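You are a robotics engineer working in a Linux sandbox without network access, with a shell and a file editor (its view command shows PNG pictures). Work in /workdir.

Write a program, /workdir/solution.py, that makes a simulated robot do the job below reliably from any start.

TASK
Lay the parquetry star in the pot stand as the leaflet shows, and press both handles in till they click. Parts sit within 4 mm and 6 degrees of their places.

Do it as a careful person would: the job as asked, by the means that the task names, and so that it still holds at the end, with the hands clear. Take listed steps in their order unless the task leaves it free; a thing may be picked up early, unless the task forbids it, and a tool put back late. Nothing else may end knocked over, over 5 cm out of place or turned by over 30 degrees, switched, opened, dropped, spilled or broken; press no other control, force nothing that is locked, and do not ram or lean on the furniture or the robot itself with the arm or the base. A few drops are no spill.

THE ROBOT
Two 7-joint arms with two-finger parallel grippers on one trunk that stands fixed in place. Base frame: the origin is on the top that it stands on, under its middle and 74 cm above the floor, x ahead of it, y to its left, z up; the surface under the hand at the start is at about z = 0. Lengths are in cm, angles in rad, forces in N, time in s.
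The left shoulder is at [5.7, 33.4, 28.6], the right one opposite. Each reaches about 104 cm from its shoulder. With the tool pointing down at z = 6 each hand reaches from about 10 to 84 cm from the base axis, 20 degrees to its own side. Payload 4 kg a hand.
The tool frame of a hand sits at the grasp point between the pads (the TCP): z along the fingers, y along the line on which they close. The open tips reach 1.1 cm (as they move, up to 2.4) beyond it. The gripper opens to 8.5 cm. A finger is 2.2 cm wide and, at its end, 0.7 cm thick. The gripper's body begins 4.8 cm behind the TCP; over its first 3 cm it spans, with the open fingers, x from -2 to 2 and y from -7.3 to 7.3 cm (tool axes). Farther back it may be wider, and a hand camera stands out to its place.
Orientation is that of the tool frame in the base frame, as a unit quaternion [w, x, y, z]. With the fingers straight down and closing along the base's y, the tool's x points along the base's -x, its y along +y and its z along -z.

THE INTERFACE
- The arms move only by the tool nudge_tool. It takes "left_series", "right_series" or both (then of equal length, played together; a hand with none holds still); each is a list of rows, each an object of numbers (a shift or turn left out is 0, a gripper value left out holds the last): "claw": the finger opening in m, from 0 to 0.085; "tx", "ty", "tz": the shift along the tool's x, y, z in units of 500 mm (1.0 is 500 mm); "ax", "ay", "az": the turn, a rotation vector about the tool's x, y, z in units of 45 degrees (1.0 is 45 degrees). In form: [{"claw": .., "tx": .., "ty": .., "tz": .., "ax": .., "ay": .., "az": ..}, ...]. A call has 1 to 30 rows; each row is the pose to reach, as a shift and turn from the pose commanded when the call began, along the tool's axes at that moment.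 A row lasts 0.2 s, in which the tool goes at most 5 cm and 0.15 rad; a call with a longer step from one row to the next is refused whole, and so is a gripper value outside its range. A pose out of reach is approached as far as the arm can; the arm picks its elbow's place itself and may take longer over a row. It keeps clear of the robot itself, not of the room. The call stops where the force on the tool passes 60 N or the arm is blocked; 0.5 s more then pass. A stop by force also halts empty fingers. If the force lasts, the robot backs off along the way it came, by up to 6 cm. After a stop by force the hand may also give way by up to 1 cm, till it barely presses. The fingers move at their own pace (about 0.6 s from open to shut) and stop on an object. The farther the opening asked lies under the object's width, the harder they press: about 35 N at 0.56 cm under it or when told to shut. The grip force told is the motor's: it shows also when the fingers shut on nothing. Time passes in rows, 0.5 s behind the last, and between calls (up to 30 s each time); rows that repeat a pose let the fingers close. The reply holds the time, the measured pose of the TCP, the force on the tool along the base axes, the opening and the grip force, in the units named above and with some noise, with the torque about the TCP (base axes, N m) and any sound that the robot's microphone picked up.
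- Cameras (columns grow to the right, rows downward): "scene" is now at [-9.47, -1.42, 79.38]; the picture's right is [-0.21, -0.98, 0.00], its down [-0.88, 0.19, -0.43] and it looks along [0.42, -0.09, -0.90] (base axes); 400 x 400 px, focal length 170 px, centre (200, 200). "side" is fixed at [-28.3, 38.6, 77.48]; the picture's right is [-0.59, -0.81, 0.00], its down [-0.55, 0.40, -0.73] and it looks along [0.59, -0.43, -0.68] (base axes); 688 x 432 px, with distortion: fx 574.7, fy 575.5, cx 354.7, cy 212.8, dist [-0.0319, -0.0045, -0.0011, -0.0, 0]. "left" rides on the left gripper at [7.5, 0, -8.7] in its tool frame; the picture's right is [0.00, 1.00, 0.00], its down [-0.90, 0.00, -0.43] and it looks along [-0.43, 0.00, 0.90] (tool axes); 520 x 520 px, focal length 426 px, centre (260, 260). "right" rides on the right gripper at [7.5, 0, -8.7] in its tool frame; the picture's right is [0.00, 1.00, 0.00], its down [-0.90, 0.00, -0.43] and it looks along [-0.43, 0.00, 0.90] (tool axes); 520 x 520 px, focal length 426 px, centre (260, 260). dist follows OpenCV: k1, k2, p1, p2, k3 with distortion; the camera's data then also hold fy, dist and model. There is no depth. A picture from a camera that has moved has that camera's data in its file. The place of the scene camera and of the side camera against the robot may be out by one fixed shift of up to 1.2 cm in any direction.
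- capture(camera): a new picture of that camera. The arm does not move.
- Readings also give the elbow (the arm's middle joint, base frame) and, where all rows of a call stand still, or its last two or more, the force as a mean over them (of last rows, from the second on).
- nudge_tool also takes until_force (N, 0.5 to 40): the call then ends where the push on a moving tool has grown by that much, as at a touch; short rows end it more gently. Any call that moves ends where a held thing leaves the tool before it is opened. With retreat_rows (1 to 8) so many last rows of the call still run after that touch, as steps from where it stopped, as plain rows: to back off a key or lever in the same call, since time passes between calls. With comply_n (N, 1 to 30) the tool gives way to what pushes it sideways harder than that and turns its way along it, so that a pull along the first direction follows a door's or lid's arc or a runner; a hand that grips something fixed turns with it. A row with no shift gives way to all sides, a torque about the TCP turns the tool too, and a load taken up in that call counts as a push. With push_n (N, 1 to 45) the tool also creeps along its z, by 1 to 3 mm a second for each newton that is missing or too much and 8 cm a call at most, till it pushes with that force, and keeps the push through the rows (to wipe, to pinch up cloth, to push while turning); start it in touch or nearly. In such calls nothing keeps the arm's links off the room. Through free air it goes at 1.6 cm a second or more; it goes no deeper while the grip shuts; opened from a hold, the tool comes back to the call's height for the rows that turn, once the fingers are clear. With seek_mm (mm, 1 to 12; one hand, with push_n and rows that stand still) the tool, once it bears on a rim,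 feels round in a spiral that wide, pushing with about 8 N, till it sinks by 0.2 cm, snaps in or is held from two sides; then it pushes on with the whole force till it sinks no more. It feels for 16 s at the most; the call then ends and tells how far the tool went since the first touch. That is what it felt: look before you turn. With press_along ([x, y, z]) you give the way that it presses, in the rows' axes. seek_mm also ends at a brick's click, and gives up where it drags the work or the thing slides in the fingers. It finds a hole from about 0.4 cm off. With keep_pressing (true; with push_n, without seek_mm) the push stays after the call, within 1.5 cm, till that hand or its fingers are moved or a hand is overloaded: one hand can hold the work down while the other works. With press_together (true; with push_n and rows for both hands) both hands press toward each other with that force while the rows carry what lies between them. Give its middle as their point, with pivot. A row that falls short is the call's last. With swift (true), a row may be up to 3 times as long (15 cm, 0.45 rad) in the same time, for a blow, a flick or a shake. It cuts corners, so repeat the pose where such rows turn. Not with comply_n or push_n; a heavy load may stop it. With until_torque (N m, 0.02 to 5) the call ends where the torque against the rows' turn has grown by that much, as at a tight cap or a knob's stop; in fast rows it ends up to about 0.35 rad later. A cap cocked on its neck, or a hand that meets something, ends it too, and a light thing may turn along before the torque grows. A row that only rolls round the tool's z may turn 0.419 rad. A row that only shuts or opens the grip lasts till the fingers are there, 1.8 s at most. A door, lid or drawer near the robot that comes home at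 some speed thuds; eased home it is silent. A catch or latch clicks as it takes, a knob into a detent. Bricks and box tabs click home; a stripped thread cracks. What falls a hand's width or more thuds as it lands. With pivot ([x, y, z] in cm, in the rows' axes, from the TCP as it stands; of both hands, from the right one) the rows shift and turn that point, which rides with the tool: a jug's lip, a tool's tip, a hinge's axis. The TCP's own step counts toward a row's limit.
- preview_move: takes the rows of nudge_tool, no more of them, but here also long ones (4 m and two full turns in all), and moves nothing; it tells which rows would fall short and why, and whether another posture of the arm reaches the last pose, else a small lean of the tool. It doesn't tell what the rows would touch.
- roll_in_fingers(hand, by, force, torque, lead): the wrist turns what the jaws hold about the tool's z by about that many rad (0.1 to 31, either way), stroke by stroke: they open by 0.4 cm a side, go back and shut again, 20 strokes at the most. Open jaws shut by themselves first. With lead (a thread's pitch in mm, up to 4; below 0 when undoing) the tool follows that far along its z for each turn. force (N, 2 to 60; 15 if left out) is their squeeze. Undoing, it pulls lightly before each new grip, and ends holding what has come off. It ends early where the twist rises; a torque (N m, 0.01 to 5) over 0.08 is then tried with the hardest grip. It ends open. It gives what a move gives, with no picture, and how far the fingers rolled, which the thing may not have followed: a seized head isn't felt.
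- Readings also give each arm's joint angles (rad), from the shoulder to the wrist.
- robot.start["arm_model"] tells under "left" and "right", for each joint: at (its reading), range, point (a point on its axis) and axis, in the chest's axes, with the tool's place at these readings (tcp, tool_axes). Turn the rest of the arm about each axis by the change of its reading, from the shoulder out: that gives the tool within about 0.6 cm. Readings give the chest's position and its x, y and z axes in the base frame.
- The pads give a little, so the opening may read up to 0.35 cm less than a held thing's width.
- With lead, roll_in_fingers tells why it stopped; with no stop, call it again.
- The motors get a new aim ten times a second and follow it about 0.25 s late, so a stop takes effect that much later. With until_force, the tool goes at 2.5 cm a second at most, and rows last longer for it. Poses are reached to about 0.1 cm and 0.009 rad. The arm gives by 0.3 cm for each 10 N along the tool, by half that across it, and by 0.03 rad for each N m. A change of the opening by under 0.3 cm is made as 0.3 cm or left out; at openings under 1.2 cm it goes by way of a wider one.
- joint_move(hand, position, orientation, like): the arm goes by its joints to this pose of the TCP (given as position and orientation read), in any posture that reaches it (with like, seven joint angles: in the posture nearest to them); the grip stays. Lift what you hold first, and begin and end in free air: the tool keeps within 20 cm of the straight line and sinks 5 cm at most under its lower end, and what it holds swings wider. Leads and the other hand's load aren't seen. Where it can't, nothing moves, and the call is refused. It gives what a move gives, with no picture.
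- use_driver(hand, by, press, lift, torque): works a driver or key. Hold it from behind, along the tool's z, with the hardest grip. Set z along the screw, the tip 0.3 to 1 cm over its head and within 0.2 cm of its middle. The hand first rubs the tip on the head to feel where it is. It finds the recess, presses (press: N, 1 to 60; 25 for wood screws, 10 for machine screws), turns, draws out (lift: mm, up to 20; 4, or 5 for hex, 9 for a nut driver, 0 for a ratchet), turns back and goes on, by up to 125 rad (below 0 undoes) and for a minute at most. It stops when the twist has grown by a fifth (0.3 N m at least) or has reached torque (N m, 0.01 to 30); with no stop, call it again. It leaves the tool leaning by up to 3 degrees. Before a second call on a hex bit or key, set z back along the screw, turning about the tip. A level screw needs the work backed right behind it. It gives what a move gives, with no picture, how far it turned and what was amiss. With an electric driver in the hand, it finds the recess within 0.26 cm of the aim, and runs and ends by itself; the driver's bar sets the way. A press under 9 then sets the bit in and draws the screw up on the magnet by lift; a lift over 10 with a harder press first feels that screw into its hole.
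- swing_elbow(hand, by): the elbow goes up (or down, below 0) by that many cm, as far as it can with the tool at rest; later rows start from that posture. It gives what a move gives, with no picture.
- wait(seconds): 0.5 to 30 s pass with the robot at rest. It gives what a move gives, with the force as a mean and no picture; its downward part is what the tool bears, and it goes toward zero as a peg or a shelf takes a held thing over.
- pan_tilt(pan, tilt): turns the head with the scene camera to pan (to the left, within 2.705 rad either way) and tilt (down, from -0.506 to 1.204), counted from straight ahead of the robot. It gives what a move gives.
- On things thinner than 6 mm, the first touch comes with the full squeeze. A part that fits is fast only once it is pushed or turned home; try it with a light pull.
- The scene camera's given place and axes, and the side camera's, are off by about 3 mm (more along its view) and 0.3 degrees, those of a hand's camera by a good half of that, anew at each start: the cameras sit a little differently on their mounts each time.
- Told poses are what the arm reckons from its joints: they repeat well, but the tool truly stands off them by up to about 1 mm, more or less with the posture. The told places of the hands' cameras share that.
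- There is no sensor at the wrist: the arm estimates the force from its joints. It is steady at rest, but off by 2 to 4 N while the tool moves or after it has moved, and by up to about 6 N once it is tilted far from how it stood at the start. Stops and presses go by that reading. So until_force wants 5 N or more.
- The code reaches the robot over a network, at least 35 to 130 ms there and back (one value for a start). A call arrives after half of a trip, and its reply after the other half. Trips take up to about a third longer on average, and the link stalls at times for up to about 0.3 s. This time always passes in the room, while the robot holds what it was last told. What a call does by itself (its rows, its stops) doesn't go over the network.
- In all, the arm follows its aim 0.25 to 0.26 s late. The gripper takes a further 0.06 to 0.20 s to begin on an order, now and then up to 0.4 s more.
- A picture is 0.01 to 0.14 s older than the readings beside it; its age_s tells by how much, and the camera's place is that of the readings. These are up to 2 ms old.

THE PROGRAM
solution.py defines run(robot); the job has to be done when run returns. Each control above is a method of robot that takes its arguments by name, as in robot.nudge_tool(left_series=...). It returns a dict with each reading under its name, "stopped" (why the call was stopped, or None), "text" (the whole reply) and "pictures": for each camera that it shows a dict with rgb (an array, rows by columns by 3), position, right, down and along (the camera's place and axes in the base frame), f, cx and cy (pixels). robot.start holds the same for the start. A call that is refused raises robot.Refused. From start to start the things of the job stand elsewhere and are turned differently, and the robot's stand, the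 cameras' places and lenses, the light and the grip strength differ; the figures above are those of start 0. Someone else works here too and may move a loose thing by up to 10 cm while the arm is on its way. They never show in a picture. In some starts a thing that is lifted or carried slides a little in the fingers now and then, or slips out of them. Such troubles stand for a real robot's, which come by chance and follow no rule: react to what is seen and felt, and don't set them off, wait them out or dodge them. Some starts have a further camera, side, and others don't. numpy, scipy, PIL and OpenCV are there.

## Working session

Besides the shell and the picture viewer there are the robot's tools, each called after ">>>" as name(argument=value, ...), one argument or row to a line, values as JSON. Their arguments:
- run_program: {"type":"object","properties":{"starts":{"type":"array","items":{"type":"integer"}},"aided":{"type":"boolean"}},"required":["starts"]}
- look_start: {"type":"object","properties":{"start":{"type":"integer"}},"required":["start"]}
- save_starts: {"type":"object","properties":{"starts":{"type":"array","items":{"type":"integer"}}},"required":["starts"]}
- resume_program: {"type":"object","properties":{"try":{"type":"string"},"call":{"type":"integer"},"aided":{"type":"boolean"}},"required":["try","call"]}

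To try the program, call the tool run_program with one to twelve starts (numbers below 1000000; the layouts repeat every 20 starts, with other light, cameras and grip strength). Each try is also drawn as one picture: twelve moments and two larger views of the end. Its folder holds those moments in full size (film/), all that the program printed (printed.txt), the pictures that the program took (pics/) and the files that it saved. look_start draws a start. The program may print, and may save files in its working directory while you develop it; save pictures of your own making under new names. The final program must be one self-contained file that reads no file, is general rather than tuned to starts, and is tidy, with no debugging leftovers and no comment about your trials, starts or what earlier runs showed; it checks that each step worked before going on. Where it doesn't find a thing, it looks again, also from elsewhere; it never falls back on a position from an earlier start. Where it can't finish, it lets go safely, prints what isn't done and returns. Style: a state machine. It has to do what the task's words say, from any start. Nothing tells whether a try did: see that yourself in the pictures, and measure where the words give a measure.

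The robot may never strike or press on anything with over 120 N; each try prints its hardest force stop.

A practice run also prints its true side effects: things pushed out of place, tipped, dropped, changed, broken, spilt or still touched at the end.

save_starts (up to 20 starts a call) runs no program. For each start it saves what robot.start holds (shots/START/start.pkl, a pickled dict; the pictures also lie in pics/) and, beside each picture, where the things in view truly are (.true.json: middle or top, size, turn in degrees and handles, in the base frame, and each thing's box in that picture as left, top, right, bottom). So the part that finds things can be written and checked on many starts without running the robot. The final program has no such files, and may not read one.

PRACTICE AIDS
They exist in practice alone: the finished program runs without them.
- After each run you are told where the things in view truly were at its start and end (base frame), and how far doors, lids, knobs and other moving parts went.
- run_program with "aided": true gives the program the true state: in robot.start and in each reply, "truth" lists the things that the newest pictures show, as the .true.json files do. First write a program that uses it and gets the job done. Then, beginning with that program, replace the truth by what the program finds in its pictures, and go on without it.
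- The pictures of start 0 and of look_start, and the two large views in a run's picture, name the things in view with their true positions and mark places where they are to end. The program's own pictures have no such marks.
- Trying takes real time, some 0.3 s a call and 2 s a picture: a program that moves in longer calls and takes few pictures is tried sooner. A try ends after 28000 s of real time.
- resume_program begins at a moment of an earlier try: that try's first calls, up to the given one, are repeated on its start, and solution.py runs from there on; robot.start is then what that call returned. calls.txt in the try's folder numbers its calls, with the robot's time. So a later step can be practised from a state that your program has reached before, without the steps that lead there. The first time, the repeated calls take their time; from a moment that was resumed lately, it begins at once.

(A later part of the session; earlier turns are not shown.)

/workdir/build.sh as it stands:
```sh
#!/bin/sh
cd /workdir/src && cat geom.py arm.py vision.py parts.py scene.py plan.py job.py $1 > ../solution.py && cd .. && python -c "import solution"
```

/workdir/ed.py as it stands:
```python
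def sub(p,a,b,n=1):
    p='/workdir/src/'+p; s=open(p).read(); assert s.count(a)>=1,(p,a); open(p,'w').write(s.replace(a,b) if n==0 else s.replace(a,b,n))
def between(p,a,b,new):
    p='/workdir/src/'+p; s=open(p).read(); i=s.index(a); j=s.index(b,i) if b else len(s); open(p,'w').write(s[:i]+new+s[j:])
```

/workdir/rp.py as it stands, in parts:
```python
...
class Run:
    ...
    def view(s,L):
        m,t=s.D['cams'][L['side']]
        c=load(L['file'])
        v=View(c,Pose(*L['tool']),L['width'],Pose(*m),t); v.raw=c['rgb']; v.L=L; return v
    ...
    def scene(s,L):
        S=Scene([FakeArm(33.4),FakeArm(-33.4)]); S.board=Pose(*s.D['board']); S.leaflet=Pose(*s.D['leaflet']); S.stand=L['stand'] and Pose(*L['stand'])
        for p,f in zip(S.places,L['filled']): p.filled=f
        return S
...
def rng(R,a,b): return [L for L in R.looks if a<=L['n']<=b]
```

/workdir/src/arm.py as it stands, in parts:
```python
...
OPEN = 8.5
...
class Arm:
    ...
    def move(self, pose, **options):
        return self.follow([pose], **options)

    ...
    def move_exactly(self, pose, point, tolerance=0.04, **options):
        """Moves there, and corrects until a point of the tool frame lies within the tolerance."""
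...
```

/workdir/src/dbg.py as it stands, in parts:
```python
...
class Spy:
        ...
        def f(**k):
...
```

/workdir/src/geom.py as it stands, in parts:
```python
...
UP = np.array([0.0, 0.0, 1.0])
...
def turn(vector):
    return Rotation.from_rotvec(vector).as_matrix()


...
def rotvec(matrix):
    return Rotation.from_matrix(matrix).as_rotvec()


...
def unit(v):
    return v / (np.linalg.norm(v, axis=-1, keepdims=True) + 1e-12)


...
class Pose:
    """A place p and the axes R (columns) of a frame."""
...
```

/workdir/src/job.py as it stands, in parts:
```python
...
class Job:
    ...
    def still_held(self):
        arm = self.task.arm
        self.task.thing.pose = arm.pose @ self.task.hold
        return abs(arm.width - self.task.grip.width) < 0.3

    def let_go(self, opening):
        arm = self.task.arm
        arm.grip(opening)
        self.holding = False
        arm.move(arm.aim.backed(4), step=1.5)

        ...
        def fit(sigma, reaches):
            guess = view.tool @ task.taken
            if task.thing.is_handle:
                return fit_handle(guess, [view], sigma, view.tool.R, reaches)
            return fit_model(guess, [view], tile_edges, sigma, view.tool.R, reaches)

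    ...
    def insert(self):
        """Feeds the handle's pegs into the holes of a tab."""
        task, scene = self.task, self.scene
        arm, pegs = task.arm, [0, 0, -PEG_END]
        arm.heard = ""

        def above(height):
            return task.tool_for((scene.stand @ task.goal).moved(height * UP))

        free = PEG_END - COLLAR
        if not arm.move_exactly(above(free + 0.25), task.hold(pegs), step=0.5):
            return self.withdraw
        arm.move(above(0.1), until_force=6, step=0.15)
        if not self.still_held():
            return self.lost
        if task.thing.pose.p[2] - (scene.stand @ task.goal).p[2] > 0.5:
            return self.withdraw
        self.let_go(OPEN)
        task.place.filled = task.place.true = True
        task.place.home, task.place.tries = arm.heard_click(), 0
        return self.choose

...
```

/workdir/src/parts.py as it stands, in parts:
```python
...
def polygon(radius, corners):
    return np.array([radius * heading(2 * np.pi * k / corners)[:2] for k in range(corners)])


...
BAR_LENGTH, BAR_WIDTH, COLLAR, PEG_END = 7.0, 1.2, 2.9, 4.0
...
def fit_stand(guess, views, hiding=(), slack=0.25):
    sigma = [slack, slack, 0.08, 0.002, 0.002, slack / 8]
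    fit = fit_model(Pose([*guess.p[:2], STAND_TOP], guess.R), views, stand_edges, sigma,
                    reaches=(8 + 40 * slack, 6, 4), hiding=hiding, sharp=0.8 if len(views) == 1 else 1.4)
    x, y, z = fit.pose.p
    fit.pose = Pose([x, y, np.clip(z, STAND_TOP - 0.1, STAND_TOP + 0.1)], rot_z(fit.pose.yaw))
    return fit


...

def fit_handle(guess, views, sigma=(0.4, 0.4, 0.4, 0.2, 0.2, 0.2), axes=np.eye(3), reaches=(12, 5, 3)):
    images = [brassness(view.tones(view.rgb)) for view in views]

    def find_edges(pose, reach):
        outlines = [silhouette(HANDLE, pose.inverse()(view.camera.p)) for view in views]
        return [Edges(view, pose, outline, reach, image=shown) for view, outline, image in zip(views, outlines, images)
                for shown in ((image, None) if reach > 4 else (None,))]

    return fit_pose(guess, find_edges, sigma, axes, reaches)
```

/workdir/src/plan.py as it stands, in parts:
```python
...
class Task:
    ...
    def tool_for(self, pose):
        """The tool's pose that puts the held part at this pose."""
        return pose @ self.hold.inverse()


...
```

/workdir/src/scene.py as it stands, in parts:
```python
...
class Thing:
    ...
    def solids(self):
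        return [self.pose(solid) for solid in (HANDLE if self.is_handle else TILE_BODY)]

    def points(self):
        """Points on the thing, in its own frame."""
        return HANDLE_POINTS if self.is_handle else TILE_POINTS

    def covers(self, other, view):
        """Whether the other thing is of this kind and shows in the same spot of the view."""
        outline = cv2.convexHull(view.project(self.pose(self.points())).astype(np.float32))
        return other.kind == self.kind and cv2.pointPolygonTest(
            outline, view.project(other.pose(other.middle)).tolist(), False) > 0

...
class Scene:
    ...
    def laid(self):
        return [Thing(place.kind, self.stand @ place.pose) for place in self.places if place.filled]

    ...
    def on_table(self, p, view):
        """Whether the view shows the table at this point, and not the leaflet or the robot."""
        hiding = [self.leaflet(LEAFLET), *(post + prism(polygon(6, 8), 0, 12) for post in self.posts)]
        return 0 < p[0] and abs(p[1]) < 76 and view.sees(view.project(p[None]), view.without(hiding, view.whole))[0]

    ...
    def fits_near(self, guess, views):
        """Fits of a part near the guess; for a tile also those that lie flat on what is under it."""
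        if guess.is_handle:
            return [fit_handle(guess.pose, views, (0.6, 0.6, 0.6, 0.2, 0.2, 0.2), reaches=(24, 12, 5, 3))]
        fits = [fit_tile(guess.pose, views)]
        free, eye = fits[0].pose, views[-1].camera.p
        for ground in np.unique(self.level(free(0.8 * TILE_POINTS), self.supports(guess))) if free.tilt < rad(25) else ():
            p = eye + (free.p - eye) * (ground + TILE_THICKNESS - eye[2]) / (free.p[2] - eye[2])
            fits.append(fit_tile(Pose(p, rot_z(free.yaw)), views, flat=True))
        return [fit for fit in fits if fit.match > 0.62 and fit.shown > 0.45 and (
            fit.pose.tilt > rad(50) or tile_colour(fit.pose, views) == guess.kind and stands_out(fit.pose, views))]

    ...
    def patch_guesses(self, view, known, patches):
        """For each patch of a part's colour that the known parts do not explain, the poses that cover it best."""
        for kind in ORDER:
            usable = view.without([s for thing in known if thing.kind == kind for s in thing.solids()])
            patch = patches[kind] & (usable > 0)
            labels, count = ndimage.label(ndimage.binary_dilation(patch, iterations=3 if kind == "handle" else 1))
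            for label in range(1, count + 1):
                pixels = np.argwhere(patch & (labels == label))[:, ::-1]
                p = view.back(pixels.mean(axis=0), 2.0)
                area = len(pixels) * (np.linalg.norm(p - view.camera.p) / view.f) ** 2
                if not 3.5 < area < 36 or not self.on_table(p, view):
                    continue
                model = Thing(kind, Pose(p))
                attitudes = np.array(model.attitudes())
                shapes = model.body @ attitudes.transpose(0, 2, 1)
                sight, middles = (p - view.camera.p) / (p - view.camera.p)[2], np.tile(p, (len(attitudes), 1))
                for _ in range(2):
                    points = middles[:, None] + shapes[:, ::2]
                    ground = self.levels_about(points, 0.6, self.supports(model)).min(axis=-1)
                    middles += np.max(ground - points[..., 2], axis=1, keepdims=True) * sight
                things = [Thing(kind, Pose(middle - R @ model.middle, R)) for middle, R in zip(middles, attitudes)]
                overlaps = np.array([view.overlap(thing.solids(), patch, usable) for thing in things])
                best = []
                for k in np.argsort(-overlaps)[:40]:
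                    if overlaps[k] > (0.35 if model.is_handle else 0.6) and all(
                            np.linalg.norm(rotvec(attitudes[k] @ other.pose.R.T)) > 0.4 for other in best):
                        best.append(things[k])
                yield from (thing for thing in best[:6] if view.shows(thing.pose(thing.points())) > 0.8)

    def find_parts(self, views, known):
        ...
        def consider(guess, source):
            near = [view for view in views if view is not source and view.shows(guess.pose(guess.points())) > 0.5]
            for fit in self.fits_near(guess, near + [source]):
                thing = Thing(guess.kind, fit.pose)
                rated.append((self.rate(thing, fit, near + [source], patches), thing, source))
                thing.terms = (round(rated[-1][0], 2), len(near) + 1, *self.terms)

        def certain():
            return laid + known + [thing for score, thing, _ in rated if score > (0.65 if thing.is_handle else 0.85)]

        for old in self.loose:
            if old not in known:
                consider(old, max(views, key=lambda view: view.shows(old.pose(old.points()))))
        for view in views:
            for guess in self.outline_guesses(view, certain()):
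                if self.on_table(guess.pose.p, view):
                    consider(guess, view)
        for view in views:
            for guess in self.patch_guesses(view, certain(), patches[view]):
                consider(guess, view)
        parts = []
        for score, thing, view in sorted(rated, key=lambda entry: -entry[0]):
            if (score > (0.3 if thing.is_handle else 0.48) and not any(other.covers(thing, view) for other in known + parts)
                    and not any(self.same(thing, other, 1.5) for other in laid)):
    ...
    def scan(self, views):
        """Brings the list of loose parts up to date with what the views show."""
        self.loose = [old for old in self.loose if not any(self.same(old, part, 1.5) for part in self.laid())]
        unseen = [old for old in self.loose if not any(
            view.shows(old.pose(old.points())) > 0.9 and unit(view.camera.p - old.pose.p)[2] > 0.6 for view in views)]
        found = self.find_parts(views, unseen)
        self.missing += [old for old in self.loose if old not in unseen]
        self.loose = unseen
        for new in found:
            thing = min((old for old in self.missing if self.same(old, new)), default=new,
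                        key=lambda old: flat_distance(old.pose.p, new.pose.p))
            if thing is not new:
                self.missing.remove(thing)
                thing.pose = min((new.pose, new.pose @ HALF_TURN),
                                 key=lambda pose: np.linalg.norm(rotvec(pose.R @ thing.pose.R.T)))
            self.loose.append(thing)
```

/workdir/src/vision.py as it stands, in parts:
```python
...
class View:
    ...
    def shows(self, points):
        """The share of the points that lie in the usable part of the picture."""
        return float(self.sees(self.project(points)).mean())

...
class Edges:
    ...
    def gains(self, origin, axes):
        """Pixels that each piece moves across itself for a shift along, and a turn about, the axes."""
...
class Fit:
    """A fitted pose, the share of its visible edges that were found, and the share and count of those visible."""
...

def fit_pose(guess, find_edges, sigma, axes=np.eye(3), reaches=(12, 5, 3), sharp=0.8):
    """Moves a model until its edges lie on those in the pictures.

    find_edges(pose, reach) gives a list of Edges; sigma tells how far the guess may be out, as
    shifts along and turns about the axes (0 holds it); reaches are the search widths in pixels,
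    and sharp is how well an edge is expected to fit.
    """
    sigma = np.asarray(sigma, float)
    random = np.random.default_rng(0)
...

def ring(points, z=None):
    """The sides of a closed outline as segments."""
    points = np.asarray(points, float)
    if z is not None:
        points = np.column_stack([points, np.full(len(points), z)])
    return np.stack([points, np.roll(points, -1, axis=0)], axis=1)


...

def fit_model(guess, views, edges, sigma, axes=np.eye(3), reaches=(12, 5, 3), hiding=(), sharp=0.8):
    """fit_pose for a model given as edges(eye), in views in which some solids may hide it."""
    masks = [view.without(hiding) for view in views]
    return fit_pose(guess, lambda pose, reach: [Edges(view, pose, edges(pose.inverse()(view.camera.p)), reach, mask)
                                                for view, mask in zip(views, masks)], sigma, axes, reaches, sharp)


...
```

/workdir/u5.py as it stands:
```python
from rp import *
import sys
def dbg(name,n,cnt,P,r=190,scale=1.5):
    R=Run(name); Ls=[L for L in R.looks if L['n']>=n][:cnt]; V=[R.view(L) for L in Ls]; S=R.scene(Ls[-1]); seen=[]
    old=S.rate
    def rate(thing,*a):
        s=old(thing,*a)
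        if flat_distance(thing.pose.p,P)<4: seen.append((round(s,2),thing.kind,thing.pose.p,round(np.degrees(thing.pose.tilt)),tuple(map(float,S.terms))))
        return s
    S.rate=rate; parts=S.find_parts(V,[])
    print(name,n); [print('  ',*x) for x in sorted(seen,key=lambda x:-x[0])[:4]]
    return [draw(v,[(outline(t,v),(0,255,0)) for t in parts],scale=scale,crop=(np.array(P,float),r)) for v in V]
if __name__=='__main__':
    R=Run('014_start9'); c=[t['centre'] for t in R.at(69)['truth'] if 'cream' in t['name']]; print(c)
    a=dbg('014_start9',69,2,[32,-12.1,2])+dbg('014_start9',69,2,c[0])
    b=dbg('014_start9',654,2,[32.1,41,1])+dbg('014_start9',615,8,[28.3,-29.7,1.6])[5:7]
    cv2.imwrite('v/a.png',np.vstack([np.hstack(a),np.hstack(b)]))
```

View /workdir/v/a.png

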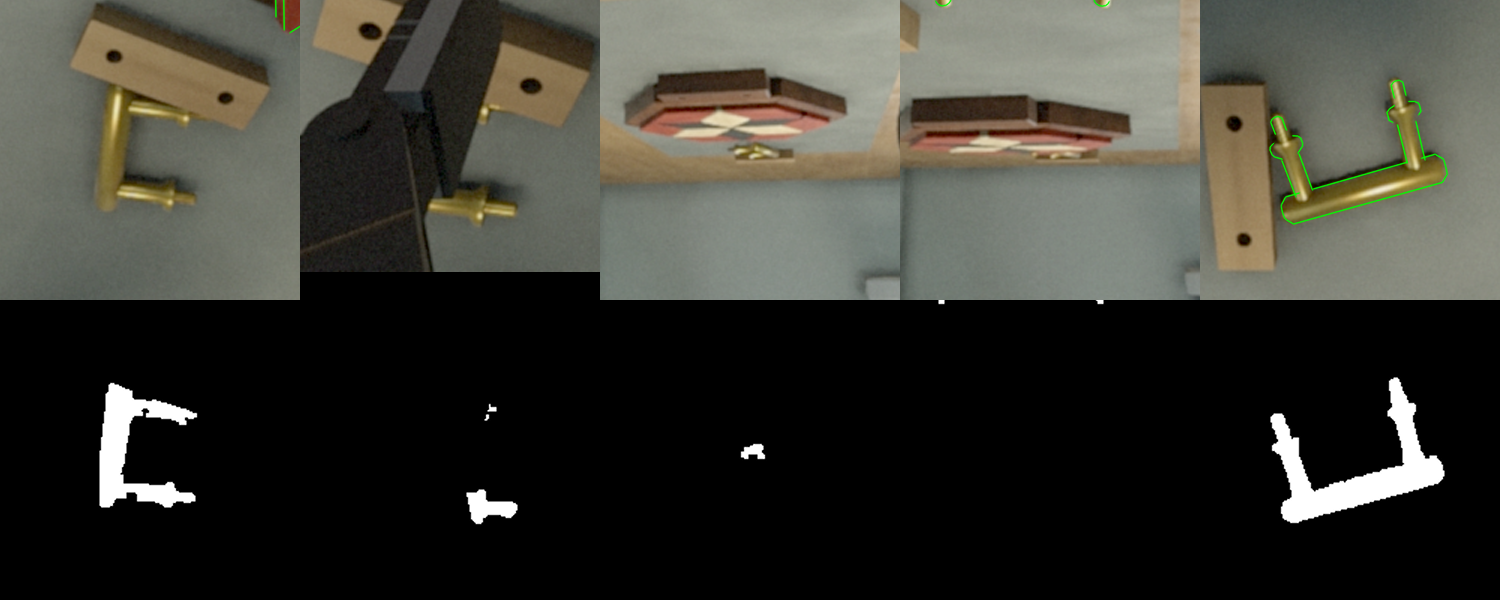

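```bash
cd /workdir && cat > e1.py <<'EOF'
from ed import *
between('vision.py','def fit_pose(','def ring(','''def view_slips(found):
    """Pixels that each piece moves for the errors between views, which grow as the hand turns between them."""
    views = list(dict.fromkeys(edges.view for edges in found))
    apart = max(np.linalg.norm(rotvec(view.tool.R @ views[0].tool.R.T)) for view in views)
    slip = (len(views) > 1) * (0.4 + 1.2 * min(1.0, apart))
    return slip * np.block([[edges.normal * (edges.view is view) for view in views] for edges in found])


def fit_pose(guess, find_edges, sigma, axes=np.eye(3), reaches=(12, 5, 4), sharp=0.8):
    """Moves a model until its edges lie on those in the pictures.

    find_edges(pose, reach) gives a list of Edges; sigma tells how far the guess may be out, as
    shifts along and turns about the axes (0 holds it); reaches are the search widths in pixels,
    and sharp is how well an edge is expected to fit.
    """
    sigma = np.asarray(sigma, float)
    random = np.random.default_rng(0)
    moved, pose = np.zeros(6), guess
    for reach in reaches:
        found = find_edges(pose, reach)
        if sum(len(e.point) for e in found) < 4:
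            return Fit(guess)
        gain = np.hstack([np.vstack([e.gains(pose.p, axes) for e in found]) * sigma, view_slips(found)])
        place, weight = np.vstack([e.place for e in found]), np.vstack([e.weight for e in found])
        size = gain.shape[1]
        state = np.pad(moved, (0, size - 6))
        tries = random.normal(size=(48, size)) * np.minimum(1, 0.45 * reach / (np.abs(gain).max(axis=0) + 1e-9))
        tries[0] = 0
        for blur in np.geomspace(max(sharp, reach / 5), max(sharp, reach / 12), 8):
            miss = place - (tries @ gain.T)[..., None]
            likely = weight * np.exp(-0.5 * (miss / blur) ** 2)
            share = likely / (likely.sum(axis=2, keepdims=True) + 0.12) / blur ** 2
            curvature = (share.sum(axis=2)[:, None] * gain.T) @ gain + np.eye(size)
            pull = (share * miss).sum(axis=2) @ gain - (state + tries)
            tries += np.linalg.solve(curvature, pull[..., None])[..., 0]
        miss = place - (tries @ gain.T)[..., None]
        likely = (weight * np.exp(-0.5 * (miss / blur) ** 2)).max(axis=2)
        best = np.argmax(np.log(likely + 0.12).sum(axis=1) - 0.5 * np.sum((state + tries) ** 2, axis=1))
        moved += tries[best, :6]
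        step = tries[best, :6] * sigma
        pose = Pose(pose.p + axes @ step[:3], turn(axes @ step[3:]) @ pose.R)
    match = (weight * (np.abs(miss[best]) < 2 * sharp)).max(axis=1).mean()
    return Fit(pose, float(match), float(np.mean([e.shown for e in found])), len(place))


''')
sub('vision.py','reaches=(12, 5, 3), hiding','reaches=(12, 5, 4), hiding')
sub('parts.py',', hiding=hiding, sharp=0.8 if len(views) == 1 else 1.4)',', hiding=hiding)')
sub('parts.py','reaches=(12, 5, 3)):','reaches=(12, 5, 4)):')
sub('scene.py','reaches=(24, 12, 5, 3)','reaches=(24, 12, 5, 4)')
sub('scene.py','''    def covers(''','''    def shown(self, view):
        """The share of the thing that is in the view, if that looks down on it steeply enough."""
        return view.shows(self.pose(self.points())) * (unit(view.camera.p - self.pose.p)[2] > 0.6)

    def covers(''')
sub('scene.py','if view.shows(thing.pose(thing.points())) > 0.8)','if thing.shown(view) > 0.8)')
sub('scene.py','view is not source and view.shows(guess.pose(guess.points())) > 0.5]','view is not source and guess.shown(view) > 0.5]')
sub('scene.py','max(views, key=lambda view: view.shows(old.pose(old.points())))','max(views, key=old.shown)')
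sub('scene.py','''[old for old in self.loose if not any(
            view.shows(old.pose(old.points())) > 0.9 and unit(view.camera.p - old.pose.p)[2] > 0.6 for view in views)]''','[old for old in self.loose if max(map(old.shown, views)) < 0.9]')
sub('scene.py','if self.on_table(guess.pose.p, view):','if self.on_table(guess.pose.p, view) and guess.shown(view):')
sub('scene.py','if not 3.5 < area < 36 or not self.on_table(p, view):','if not (3.5 < area < 36 and self.on_table(p, view) and unit(view.camera.p - p)[2] > 0.6):')
between('job.py','        def above(height):','        self.let_go(OPEN)\n        task.place.filled','''        seat, free = scene.stand @ task.goal, PEG_END - COLLAR
        for offset in [np.zeros(3), *ring(polygon(0.13, 5), 0.0)[:, 0]]:
            tool = task.tool_for(seat.moved(offset))
            if not arm.move_exactly(tool.moved((free + 0.25) * UP), task.hold(pegs), step=0.5):
                return self.withdraw
            arm.move(tool.moved(0.1 * UP), until_force=6, step=0.15)
            if not self.still_held():
                return self.lost
            if task.thing.pose.p[2] - seat.p[2] < 0.5:
                break
        else:
            return self.withdraw
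''')
sub('job.py','''        arm.heard = ""

        seat, free''','''        arm.heard = ""
        seat, free''')
EOF
python e1.py && ./build.sh dbg.py && OMP_NUM_THREADS=1 OPENBLAS_NUM_THREADS=1 timeout 570 python u4.py 018_start212 018_start213 018_start207 014_start0 014_start9 013_start17; python - <<'EOF'
from u5 import *
R=Run('018_start212'); Ls=rng(R,636,648); V=[R.view(L) for L in Ls]; S=R.scene(Ls[-1]); f=fit_stand(S.stand,V,[s for t in S.laid() for s in t.solids()]); print(len(V),f.match,f.count,f.pose.p)
EOF
```

```text
018_start212 100 search BAD handle [ 0.02  0.31 -0.63] tilt 86/91 ((0.5), 1, 0.85, 1.0, (0.91), (2.4))
018_start212 118 search BAD cream [-0.04 -0.23 -0.64] tilt 0/24 ((0.89), 2, 0.83, 1.0, (0.83), (0.01))
018_start212 118 search MISS black diamond [ 27.  -22.1   1.6] tilt 0
018_start212 125 search BAD cream [-0.04  0.23 -0.71] tilt 5/24 ((0.83), 1, 0.99, 1.0, (0.87), (0.72))
018_start212 175 survey BAD handle [ 0.01 -0.04  0.19] tilt 102/91 ((0.63), 3, 0.8, 1.0, (0.72), (0.37))
018_start212 543 search BAD red [-0.02  0.04 -0.37] tilt 0/10 ((1.07), 2, 0.96, 1.0, (0.92), (0.0))
018_start212 550 search BAD red [-0.1   0.12 -0.34] tilt 0/10 ((0.94), 1, 0.83, 1.0, (0.92), (0.0))
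018_start212 553 inspect BAD red [-0.11  0.19 -0.34] tilt 0/10 ((0.91), 3, 0.81, 0.96, (0.91), (0.0))
018_start212 685 inspect MISS red diamond [ 27.  -29.3   1.6] tilt 0
018_start212 849 approach MISS bar handle [18.9 20.1  1.5] tilt 91
018_start213 11 survey BAD red [-0.05  0.03 -0.39] tilt 0/9 ((0.82), 4, 0.75, 0.92, (0.86), (0.0))
018_start213 266 search MISS bar handle [ 22.9 -46.3   1.2] tilt 110
018_start213 273 search MISS red diamond [32.   7.1  1.6] tilt 0
018_start213 563 approach MISS bar handle [33.1 16.7  1.5] tilt 91
018_start213 563 approach MISS bar handle [ 22.9 -46.3   1.2] tilt 110
018_start213 623 survey BAD handle [-0.19 -0.03 -0.49] tilt 105/91 ((0.31), 3, 0.82, 0.86, (0.62), (2.4))
018_start213 648 search BAD handle [-0.42  0.16  1.14] tilt 129/91 ((0.44), 2, 0.63, 1.0, (0.66), (0.49))
018_start213 691 approach MISS bar handle [33.7 14.   1.5] tilt 91
018_start213 724 approach MISS bar handle [30.2  8.   1.5] tilt 91
018_start207 10 survey BAD cream [0.07 0.02 0.08] tilt 17/22 ((0.89), 3, 0.95, 1.0, (0.86), (0.0))
018_start207 10 survey PHANTOM black [ 8.4  72.66  1.9 ] ((0.52), 1, 0.78, 0.81, (0.7), (0.79))
018_start207 235 search MISS black diamond [ 40.1 -23.8   2.7] tilt 90
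018_start207 242 search MISS black diamond [ 40.1 -23.8   2.7] tilt 90
018_start207 245 inspect BAD red [ 0.13 -0.98  0.71] tilt 36/0 ((0.54), 1, 0.74, 1.0, (0.77), (0.81))
018_start207 667 approach MISS bar handle [ 38.3 -52.    0.6] tilt 91
018_start207 692 approach MISS bar handle [ 38.7 -52.2   0.6] tilt 91
014_start0 8 survey BAD handle [-0.85 -0.11  1.44] tilt 145/88 ((0.43), 3, 0.62, 0.97, (0.5), (0.04))
014_start0 37 approach PHANTOM cream [35.63 18.65  4.09] ((0.49), 1, 0.84, 0.58, (0.87), (1.52))
014_start0 63 inspect MISS red diamond [ 44.5 -22.9   1.6] tilt 0
014_start0 284 approach MISS bar handle [ 29.3 -47.8   0.6] tilt 91
014_start0 387 approach BAD handle [-1.29 -1.12 -1.99] tilt 4/88 ((0.36), 1, 0.74, 0.93, (0.85), (2.4))
014_start9 8 survey BAD handle [-0.09  0.12 -0.51] tilt 87/88 ((0.34), 3, 0.74, 1.0, (0.71), (2.14))
014_start9 69 approach BAD cream [ 0.01 -0.01  0.12] tilt 8/0 ((0.81), 2, 0.9, 1.0, (0.92), (0.37))
014_start9 69 approach MISS black diamond [ 32.  -12.1   1.6] tilt 0
014_start9 69 approach MISS red diamond [ 23.2 -11.5   1.6] tilt 0
014_start9 79 survey BAD handle [-0.62  0.58  1.66] tilt 152/88 ((0.54), 2, 0.76, 0.86, (0.56), (0.05))
014_start9 119 approach MISS black diamond [ 32.  -12.1   1.6] tilt 0
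014_start9 119 approach MISS red diamond [ 23.2 -11.5   1.6] tilt 0
014_start9 505 approach MISS red diamond [18.9 28.9  1.6] tilt 0
014_start9 654 approach MISS bar handle [ 28.3 -29.7   1.6] tilt 124
013_start17 37 approach MISS red diamond [17.9  3.7  1.4] tilt 23
013_start17 115 approach MISS black diamond [22.7 25.7  1.6] tilt 0
013_start17 210 survey BAD handle [-0.05 -0.   -0.22] tilt 92/101 ((0.75), 2, 0.84, 0.9, (0.85), (0.0))
013_start17 278 approach MISS red diamond [ 40.8 -16.5   1.6] tilt 0
013_start17 284 approach MISS red diamond [17.9  3.7  1.3] tilt 23
207 groups 46 issues; tile scores [0.5  0.77 0.86 0.96] handles [0.31 0.48 0.69] time [ 1.66 11.03 20.56]
3 0.8269498918795186 283 [27.12 -4.92  2.5 ]
```

```bash
cd /workdir && ls && wc -l src/*.py && cat build.sh && cat src/geom.py src/arm.py
```

```text
all.txt
base.py
build.sh
cal.py
dv.py
e1.py
ed.py
lg.sh
lib.py
mont.py
pics
rp.py
runs
shots
solution.py
src
start0
t1.py
t10.py
t11.py
t12.py
t13.py
t14.py
t15.py
t16.py
t2.py
t3.py
t4.py
t5.py
t6.py
t7.py
t8.py
t9.py
u1.py
u2.py
u3.py
u4.py
u5.py
u6.py
v
   218 src/arm.py
    73 src/dbg.py
    96 src/geom.py
   513 src/job.py
   255 src/parts.py
   228 src/plan.py
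   319 src/scene.py
   279 src/vision.py
  1981 total
#!/bin/sh
cd /workdir/src && cat geom.py arm.py vision.py parts.py scene.py plan.py job.py $1 > ../solution.py && cd .. && python -c "import solution"
import copy
import functools
import itertools

import cv2
import numpy as np
from scipy import ndimage
from scipy.spatial import ConvexHull
from scipy.spatial.transform import Rotation

# ---------------------------------------------------------------- geometry (cm, rad)

UP = np.array([0.0, 0.0, 1.0])
TOOL_DOWN = np.diag([-1.0, 1.0, -1.0])
rad = np.radians


def turn(vector):
    return Rotation.from_rotvec(vector).as_matrix()


def rot_x(angle):
    c, s = np.cos(angle), np.sin(angle)
    return np.array([[1, 0, 0], [0, c, -s], [0, s, c]])


def rot_y(angle):
    c, s = np.cos(angle), np.sin(angle)
    return np.array([[c, 0, s], [0, 1, 0], [-s, 0, c]])


def rot_z(angle):
    c, s = np.cos(angle), np.sin(angle)
    return np.array([[c, -s, 0], [s, c, 0], [0, 0, 1]])


def rotvec(matrix):
    return Rotation.from_matrix(matrix).as_rotvec()


def wrap(angle, period=2 * np.pi):
    return (angle + period / 2) % period - period / 2


def unit(v):
    return v / (np.linalg.norm(v, axis=-1, keepdims=True) + 1e-12)


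def heading(angle):
    return np.array([np.cos(angle), np.sin(angle), 0.0])


def swing(a, b):
    """Rotation vector of the shortest turn that takes the direction a to b."""
    axis = np.cross(a, b)
    return unit(axis) * np.arctan2(np.linalg.norm(axis), a @ b)


def flat_distance(a, b):
    return float(np.hypot(a[0] - b[0], a[1] - b[1]))


class Pose:
    """A place p and the axes R (columns) of a frame."""

    def __init__(self, p, R=np.eye(3)):
        self.p = np.array(p, float)
        self.R = np.array(R, float)

    def __matmul__(self, other):
        return Pose(self.p + self.R @ other.p, self.R @ other.R)

    def __call__(self, points):
        return np.asarray(points, float) @ self.R.T + self.p

    def inverse(self):
        return Pose(-self.R.T @ self.p, self.R.T)

    def moved(self, shift):
        return Pose(self.p + shift, self.R)

    def backed(self, distance):
        return self.moved(-distance * self.R[:, 2])

    @property
    def yaw(self):
        return float(np.arctan2(self.R[1, 0], self.R[0, 0]))

    @property
    def tilt(self):
        return float(np.arccos(np.clip(self.R[2, 2], -1, 1)))


def hand_down(p, yaw, pitch=0.0):
    """Tool pose with the camera on the side `yaw`; a positive pitch lowers the camera's side."""
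    return Pose(p, rot_z(yaw + np.pi) @ TOOL_DOWN @ rot_y(-pitch))


# ---------------------------------------------------------------- arms

JOINT_LIMITS = np.array([3.05, 2.19, 3.05, 2.53, 3.05, 2.04, 3.05])
OPEN = 8.5
SHELF_FRONT, SHELF_BOTTOM, WRIST_RADIUS = 43.0, 65.0, 8.5


def finger_reach(width):
    """How far the finger tips stand out beyond the tool point at this opening."""
    return float(np.interp(width, [0, 1.3, 2.5, 3.6, 4.5, 5.5, 7.0, 8.5],
                           [2.40, 2.43, 2.40, 2.29, 2.17, 1.99, 1.61, 1.10]))


class Arm:
    """One arm: its readings, a simple model of its joints, and its moves."""

    def __init__(self, robot, side):
        self.robot, self.side = robot, side
        model = robot.start["arm_model"][side]
        points = np.array(model["point"]) + robot.start["chest position"]
        self.links = list(zip(points, np.array(model["axis"]), model["at"]))
        self.tip = Pose(np.add(model["tcp"], robot.start["chest position"]), np.transpose(model["tool_axes"]))
        self.shoulder = np.array([points[0, 0], points[0, 1], points[1, 2]])
        self.upper = np.linalg.norm(points[3] - points[1])
        self.fore = np.linalg.norm(points[5] - points[3])
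        self.hand = np.linalg.norm(np.array(model["tcp"]) - model["point"][5])
        self.sign = -np.sign(model["axis"][0][2])
        self.mount, self.tint = Pose([0, 0, 0]), None
        self.heard = ""
        self.read(robot.start)
        self.aim = self.pose

    def read(self, reply):
        w, x, y, z = reply[self.side + "_orientation"]
        self.pose = Pose(reply[self.side + "_position"], Rotation.from_quat([x, y, z, w]).as_matrix())
        self.width = reply[self.side + "_width"]
        self.force = np.array(reply[self.side + "_force"])
        self.joints = np.array(reply[self.side + "_joint angles"])
        self.stopped = reply["stopped"]
        self.heard += " ".join(str(v) for k, v in reply.items() if "sound" in k or "heard" in k)

    def heard_click(self):
        return "snap" in self.heard or "click" in self.heard

    def bearing(self, p):
        return float(np.arctan2(p[1] - self.shoulder[1], p[0] - self.shoulder[0]))

    def posture(self, pose):
        """Joint angles that reach the pose with the elbow up, or None where it is too far."""
        wrist = pose.backed(self.hand).p
        v = wrist - self.shoulder
        d, a, b = np.linalg.norm(v), self.upper, self.fore
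        if not abs(a - b) < d < a + b - 0.1:
            return None
        elbow = np.arccos((d * d - a * a - b * b) / (2 * a * b))
        lift = np.arccos(v[2] / d) - np.arccos((a * a + d * d - b * b) / (2 * a * d))
        bearing = self.bearing(wrist)
        M = (rot_z(bearing) @ rot_y(lift + elbow)).T @ pose.R @ rot_z(np.pi)
        side = 1.0 if M[0, 2] > -0.5 * abs(M[1, 2]) else -1.0
        roll = np.arctan2(side * M[1, 2], side * M[0, 2])
        bend = side * np.arccos(np.clip(M[2, 2], -1, 1))
        twist = np.arctan2(side * M[2, 1], -side * M[2, 0])
        s = self.sign
        return np.array([-s * bearing, lift, 0.0, elbow, s * roll, bend, s * twist])

    def tool_at(self, joints):
        pose = self.tip
        for (point, axis, at), angle in zip(self.links[::-1], joints[::-1]):
            R = turn(axis * (angle - at))
            pose = Pose(point + R @ (pose.p - point), R @ pose.R)
        return pose

    def overreach(self, pose):
        """How far the wrist stands out into the space of the wall shelf over the table."""
        x, _, z = pose.backed(self.hand).p
        below = max(0.0, SHELF_BOTTOM - z)
        return max(0.0, x + np.sqrt(WRIST_RADIUS ** 2 - below ** 2) - SHELF_FRONT) if below < WRIST_RADIUS else 0.0

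    def lifted(self, pose, height):
        """The pose raised to the height, and drawn in as far as the arm's length and the shelf need."""
        if height <= pose.p[2]:
            return pose
        pose = pose.moved((height - pose.p[2]) * UP)
        wrist = pose.backed(self.hand).p
        reach = np.sqrt(max(0.0, (self.upper + self.fore - 1) ** 2 - (wrist[2] - self.shoulder[2]) ** 2))
        pose = pose.moved(min(0.0, reach - flat_distance(wrist, self.shoulder)) * heading(self.bearing(wrist)))
        return pose.moved([-self.overreach(pose), 0, 0])

    def strain(self, pose):
        """0 for an easy pose, growing as the joints near their ends; infinite out of reach."""
        q = self.posture(pose)
        if q is None or self.overreach(pose) > 0.1:
            return np.inf
        room = JOINT_LIMITS - np.abs(q)
        if np.any(room < [0.3, 0.1, 0, 0.04, 0.2, 0.08, 0.09]) or abs(q[0]) > 2.0:
            return np.inf
        apart = min(flat_distance(p, column) for p in pose([(0, 0, -4), (6, 0, -12), (0, 0, -self.hand)])
                    for column in (self.shoulder, self.shoulder * [1, -1, 1], UP))
        if apart < 12:
            return np.inf
        near = np.maximum(0, 1 - np.append(room, apart - 12) / [1, 1, 1, 0.2, 1.5, 0.4, 2.0, 10])
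        return float(np.sum(near ** 2) + 2 * max(0, 1 - q[3] / 0.65) + max(0, 1 - abs(q[5]) / 0.3))

    def spin(self, pose, q):
        """The tool's lean off straight down, and its turn counted from the middle of the wrist's range."""
        lean = swing(-UP, pose.R[:, 2])
        wound = 0.0 if q is None else -self.sign * (q[4] + q[6])
        return lean, wound + wrap(Pose(pose.p, turn(-lean) @ pose.R).yaw - self.bearing(pose.p) - wound)

    def way_to(self, goal):
        """Way points to the goal that keep off the own shoulder and the ends of the wrist's range."""
        start = self.aim
        (lean_a, spin_a), (lean_b, spin_b) = self.spin(start, self.joints), self.spin(goal, self.posture(goal))
        inner = min(28.0, flat_distance(start.p, self.shoulder), flat_distance(goal.p, self.shoulder))
        n = 1 + int(max(np.linalg.norm(goal.p - start.p) / 3, abs(spin_b - spin_a) / 0.25,
                        np.linalg.norm(lean_b - lean_a) / 0.2))
        way = []
        for t in np.arange(1, n) / n:
            p = start.p + t * (goal.p - start.p)
            p += heading(self.bearing(p)) * max(0.0, inner - flat_distance(p, self.shoulder))
            level = hand_down(p, self.bearing(p) + spin_a + t * (spin_b - spin_a))
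            way.append(Pose(p, turn(lean_a + t * (lean_b - lean_a)) @ level.R))
        return [start, *way, goal]

    def series(self, poses, claw=None):
        """The poses as rows for this hand; their turns run on past half a turn."""
        rows, last = [], np.zeros(3)
        for pose in poses:
            local = self.aim.inverse() @ pose
            spin = rotvec(local.R)
            last = min((spin, spin - 2 * np.pi * unit(spin)), key=lambda v: np.linalg.norm(v - last))
            rows.append(dict(zip(("tx", "ty", "tz", "ax", "ay", "az"), map(float, [*local.p / 50, *last / rad(45)]))))
            if claw is not None:
                rows[-1]["claw"] = float(np.clip(claw / 100, 0, 0.085))
        return {self.side + "_series": rows}

    def steps(self, way, step, angle):
        """The way cut into steps of at most that length and turn."""
        out, last = [], self.aim
        for pose in way:
            shift, spin = pose.p - last.p, rotvec(pose.R @ last.R.T)
            n = 1 + int(max(np.linalg.norm(shift) / step, np.linalg.norm(spin) / angle))
            out += [Pose(last.p + shift * k / n, turn(spin * k / n) @ last.R) for k in range(1, n + 1)]
            last = pose
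        return out

    def keeps_wrist(self, way):
        """Whether the wrist stays bent to the same side all the way."""
        postures = [self.posture(pose) for pose in way]
        return all(q is not None and q[5] * np.sign(self.joints[5]) > 0.15 for q in postures[1:])

    def can_follow(self, way):
        picks = np.unique(np.linspace(0, len(way) - 1, min(30, len(way))).round().astype(int))
        try:
            reply = self.robot.preview_move(**self.series([way[k] for k in picks]))
        except self.robot.Refused:
            return False
        return "short" not in reply["text"]

    def settle(self, reply, goal):
        """Takes in the reply to a move, and tells whether the goal was reached."""
        self.read(reply)
        arrived = (not self.stopped and np.linalg.norm(self.pose.p - goal.p) < 0.35
                   and np.linalg.norm(rotvec(self.pose.R @ goal.R.T)) < 0.03)
        self.aim = goal if arrived else self.pose
        return arrived

    def follow(self, way, step=4.0, claw=None, hold=0, **options):
        """Moves through the way points, and tells whether the last was reached."""
        poses = self.steps(way, step, 0.13)
        poses += poses[-1:] * hold
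        while poses:
            turned = [np.linalg.norm(rotvec(self.aim.R.T @ pose.R)) > 2.6 for pose in poses[:30]]
            count = turned.index(True) if True in turned else 30
            part, poses = poses[:count], poses[count:]
            if not self.settle(self.robot.nudge_tool(**self.series(part, claw), **options), part[-1]):
                return False
        return True

    def move(self, pose, **options):
        return self.follow([pose], **options)

    def catch_up(self, goal):
        """Goes the rest of the way where the arm has merely lagged behind."""
        return not self.stopped and np.linalg.norm(self.pose.p - goal.p) < 2 and self.move(goal)

    def move_exactly(self, pose, point, tolerance=0.04, **options):
        """Moves there, and corrects until a point of the tool frame lies within the tolerance."""
        arrived = self.move(pose, **options)
        for _ in range(7):
            error = pose(point) - self.pose(point)
            if not arrived or np.linalg.norm(error * [1, 1, 0.5]) < tolerance:
                break
            self.aim = pose.moved(-0.6 * error)
            arrived = self.move(pose, **options)
        return arrived

    def grip(self, width):
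        self.move(self.aim, claw=width)

    def raise_elbow(self):
        self.settle(self.robot.swing_elbow(hand=self.side, by=30), self.aim)

    def look(self):
        picture = self.robot.capture(camera=self.side)["pictures"][self.side]
        return View(picture, self.pose, self.width, self.mount, self.tint)

    def swing_to(self, pose):
        """Goes to the pose by the joints, into the posture with the elbow up."""
        x, y, z, w = map(float, Rotation.from_matrix(pose.R).as_quat())
        try:
            reply = self.robot.joint_move(hand=self.side, position=pose.p.tolist(), orientation=[w, x, y, z],
                                          like=self.posture(pose).tolist())
        except self.robot.Refused:
            return False
        return self.settle(reply, pose) or self.catch_up(pose)
```

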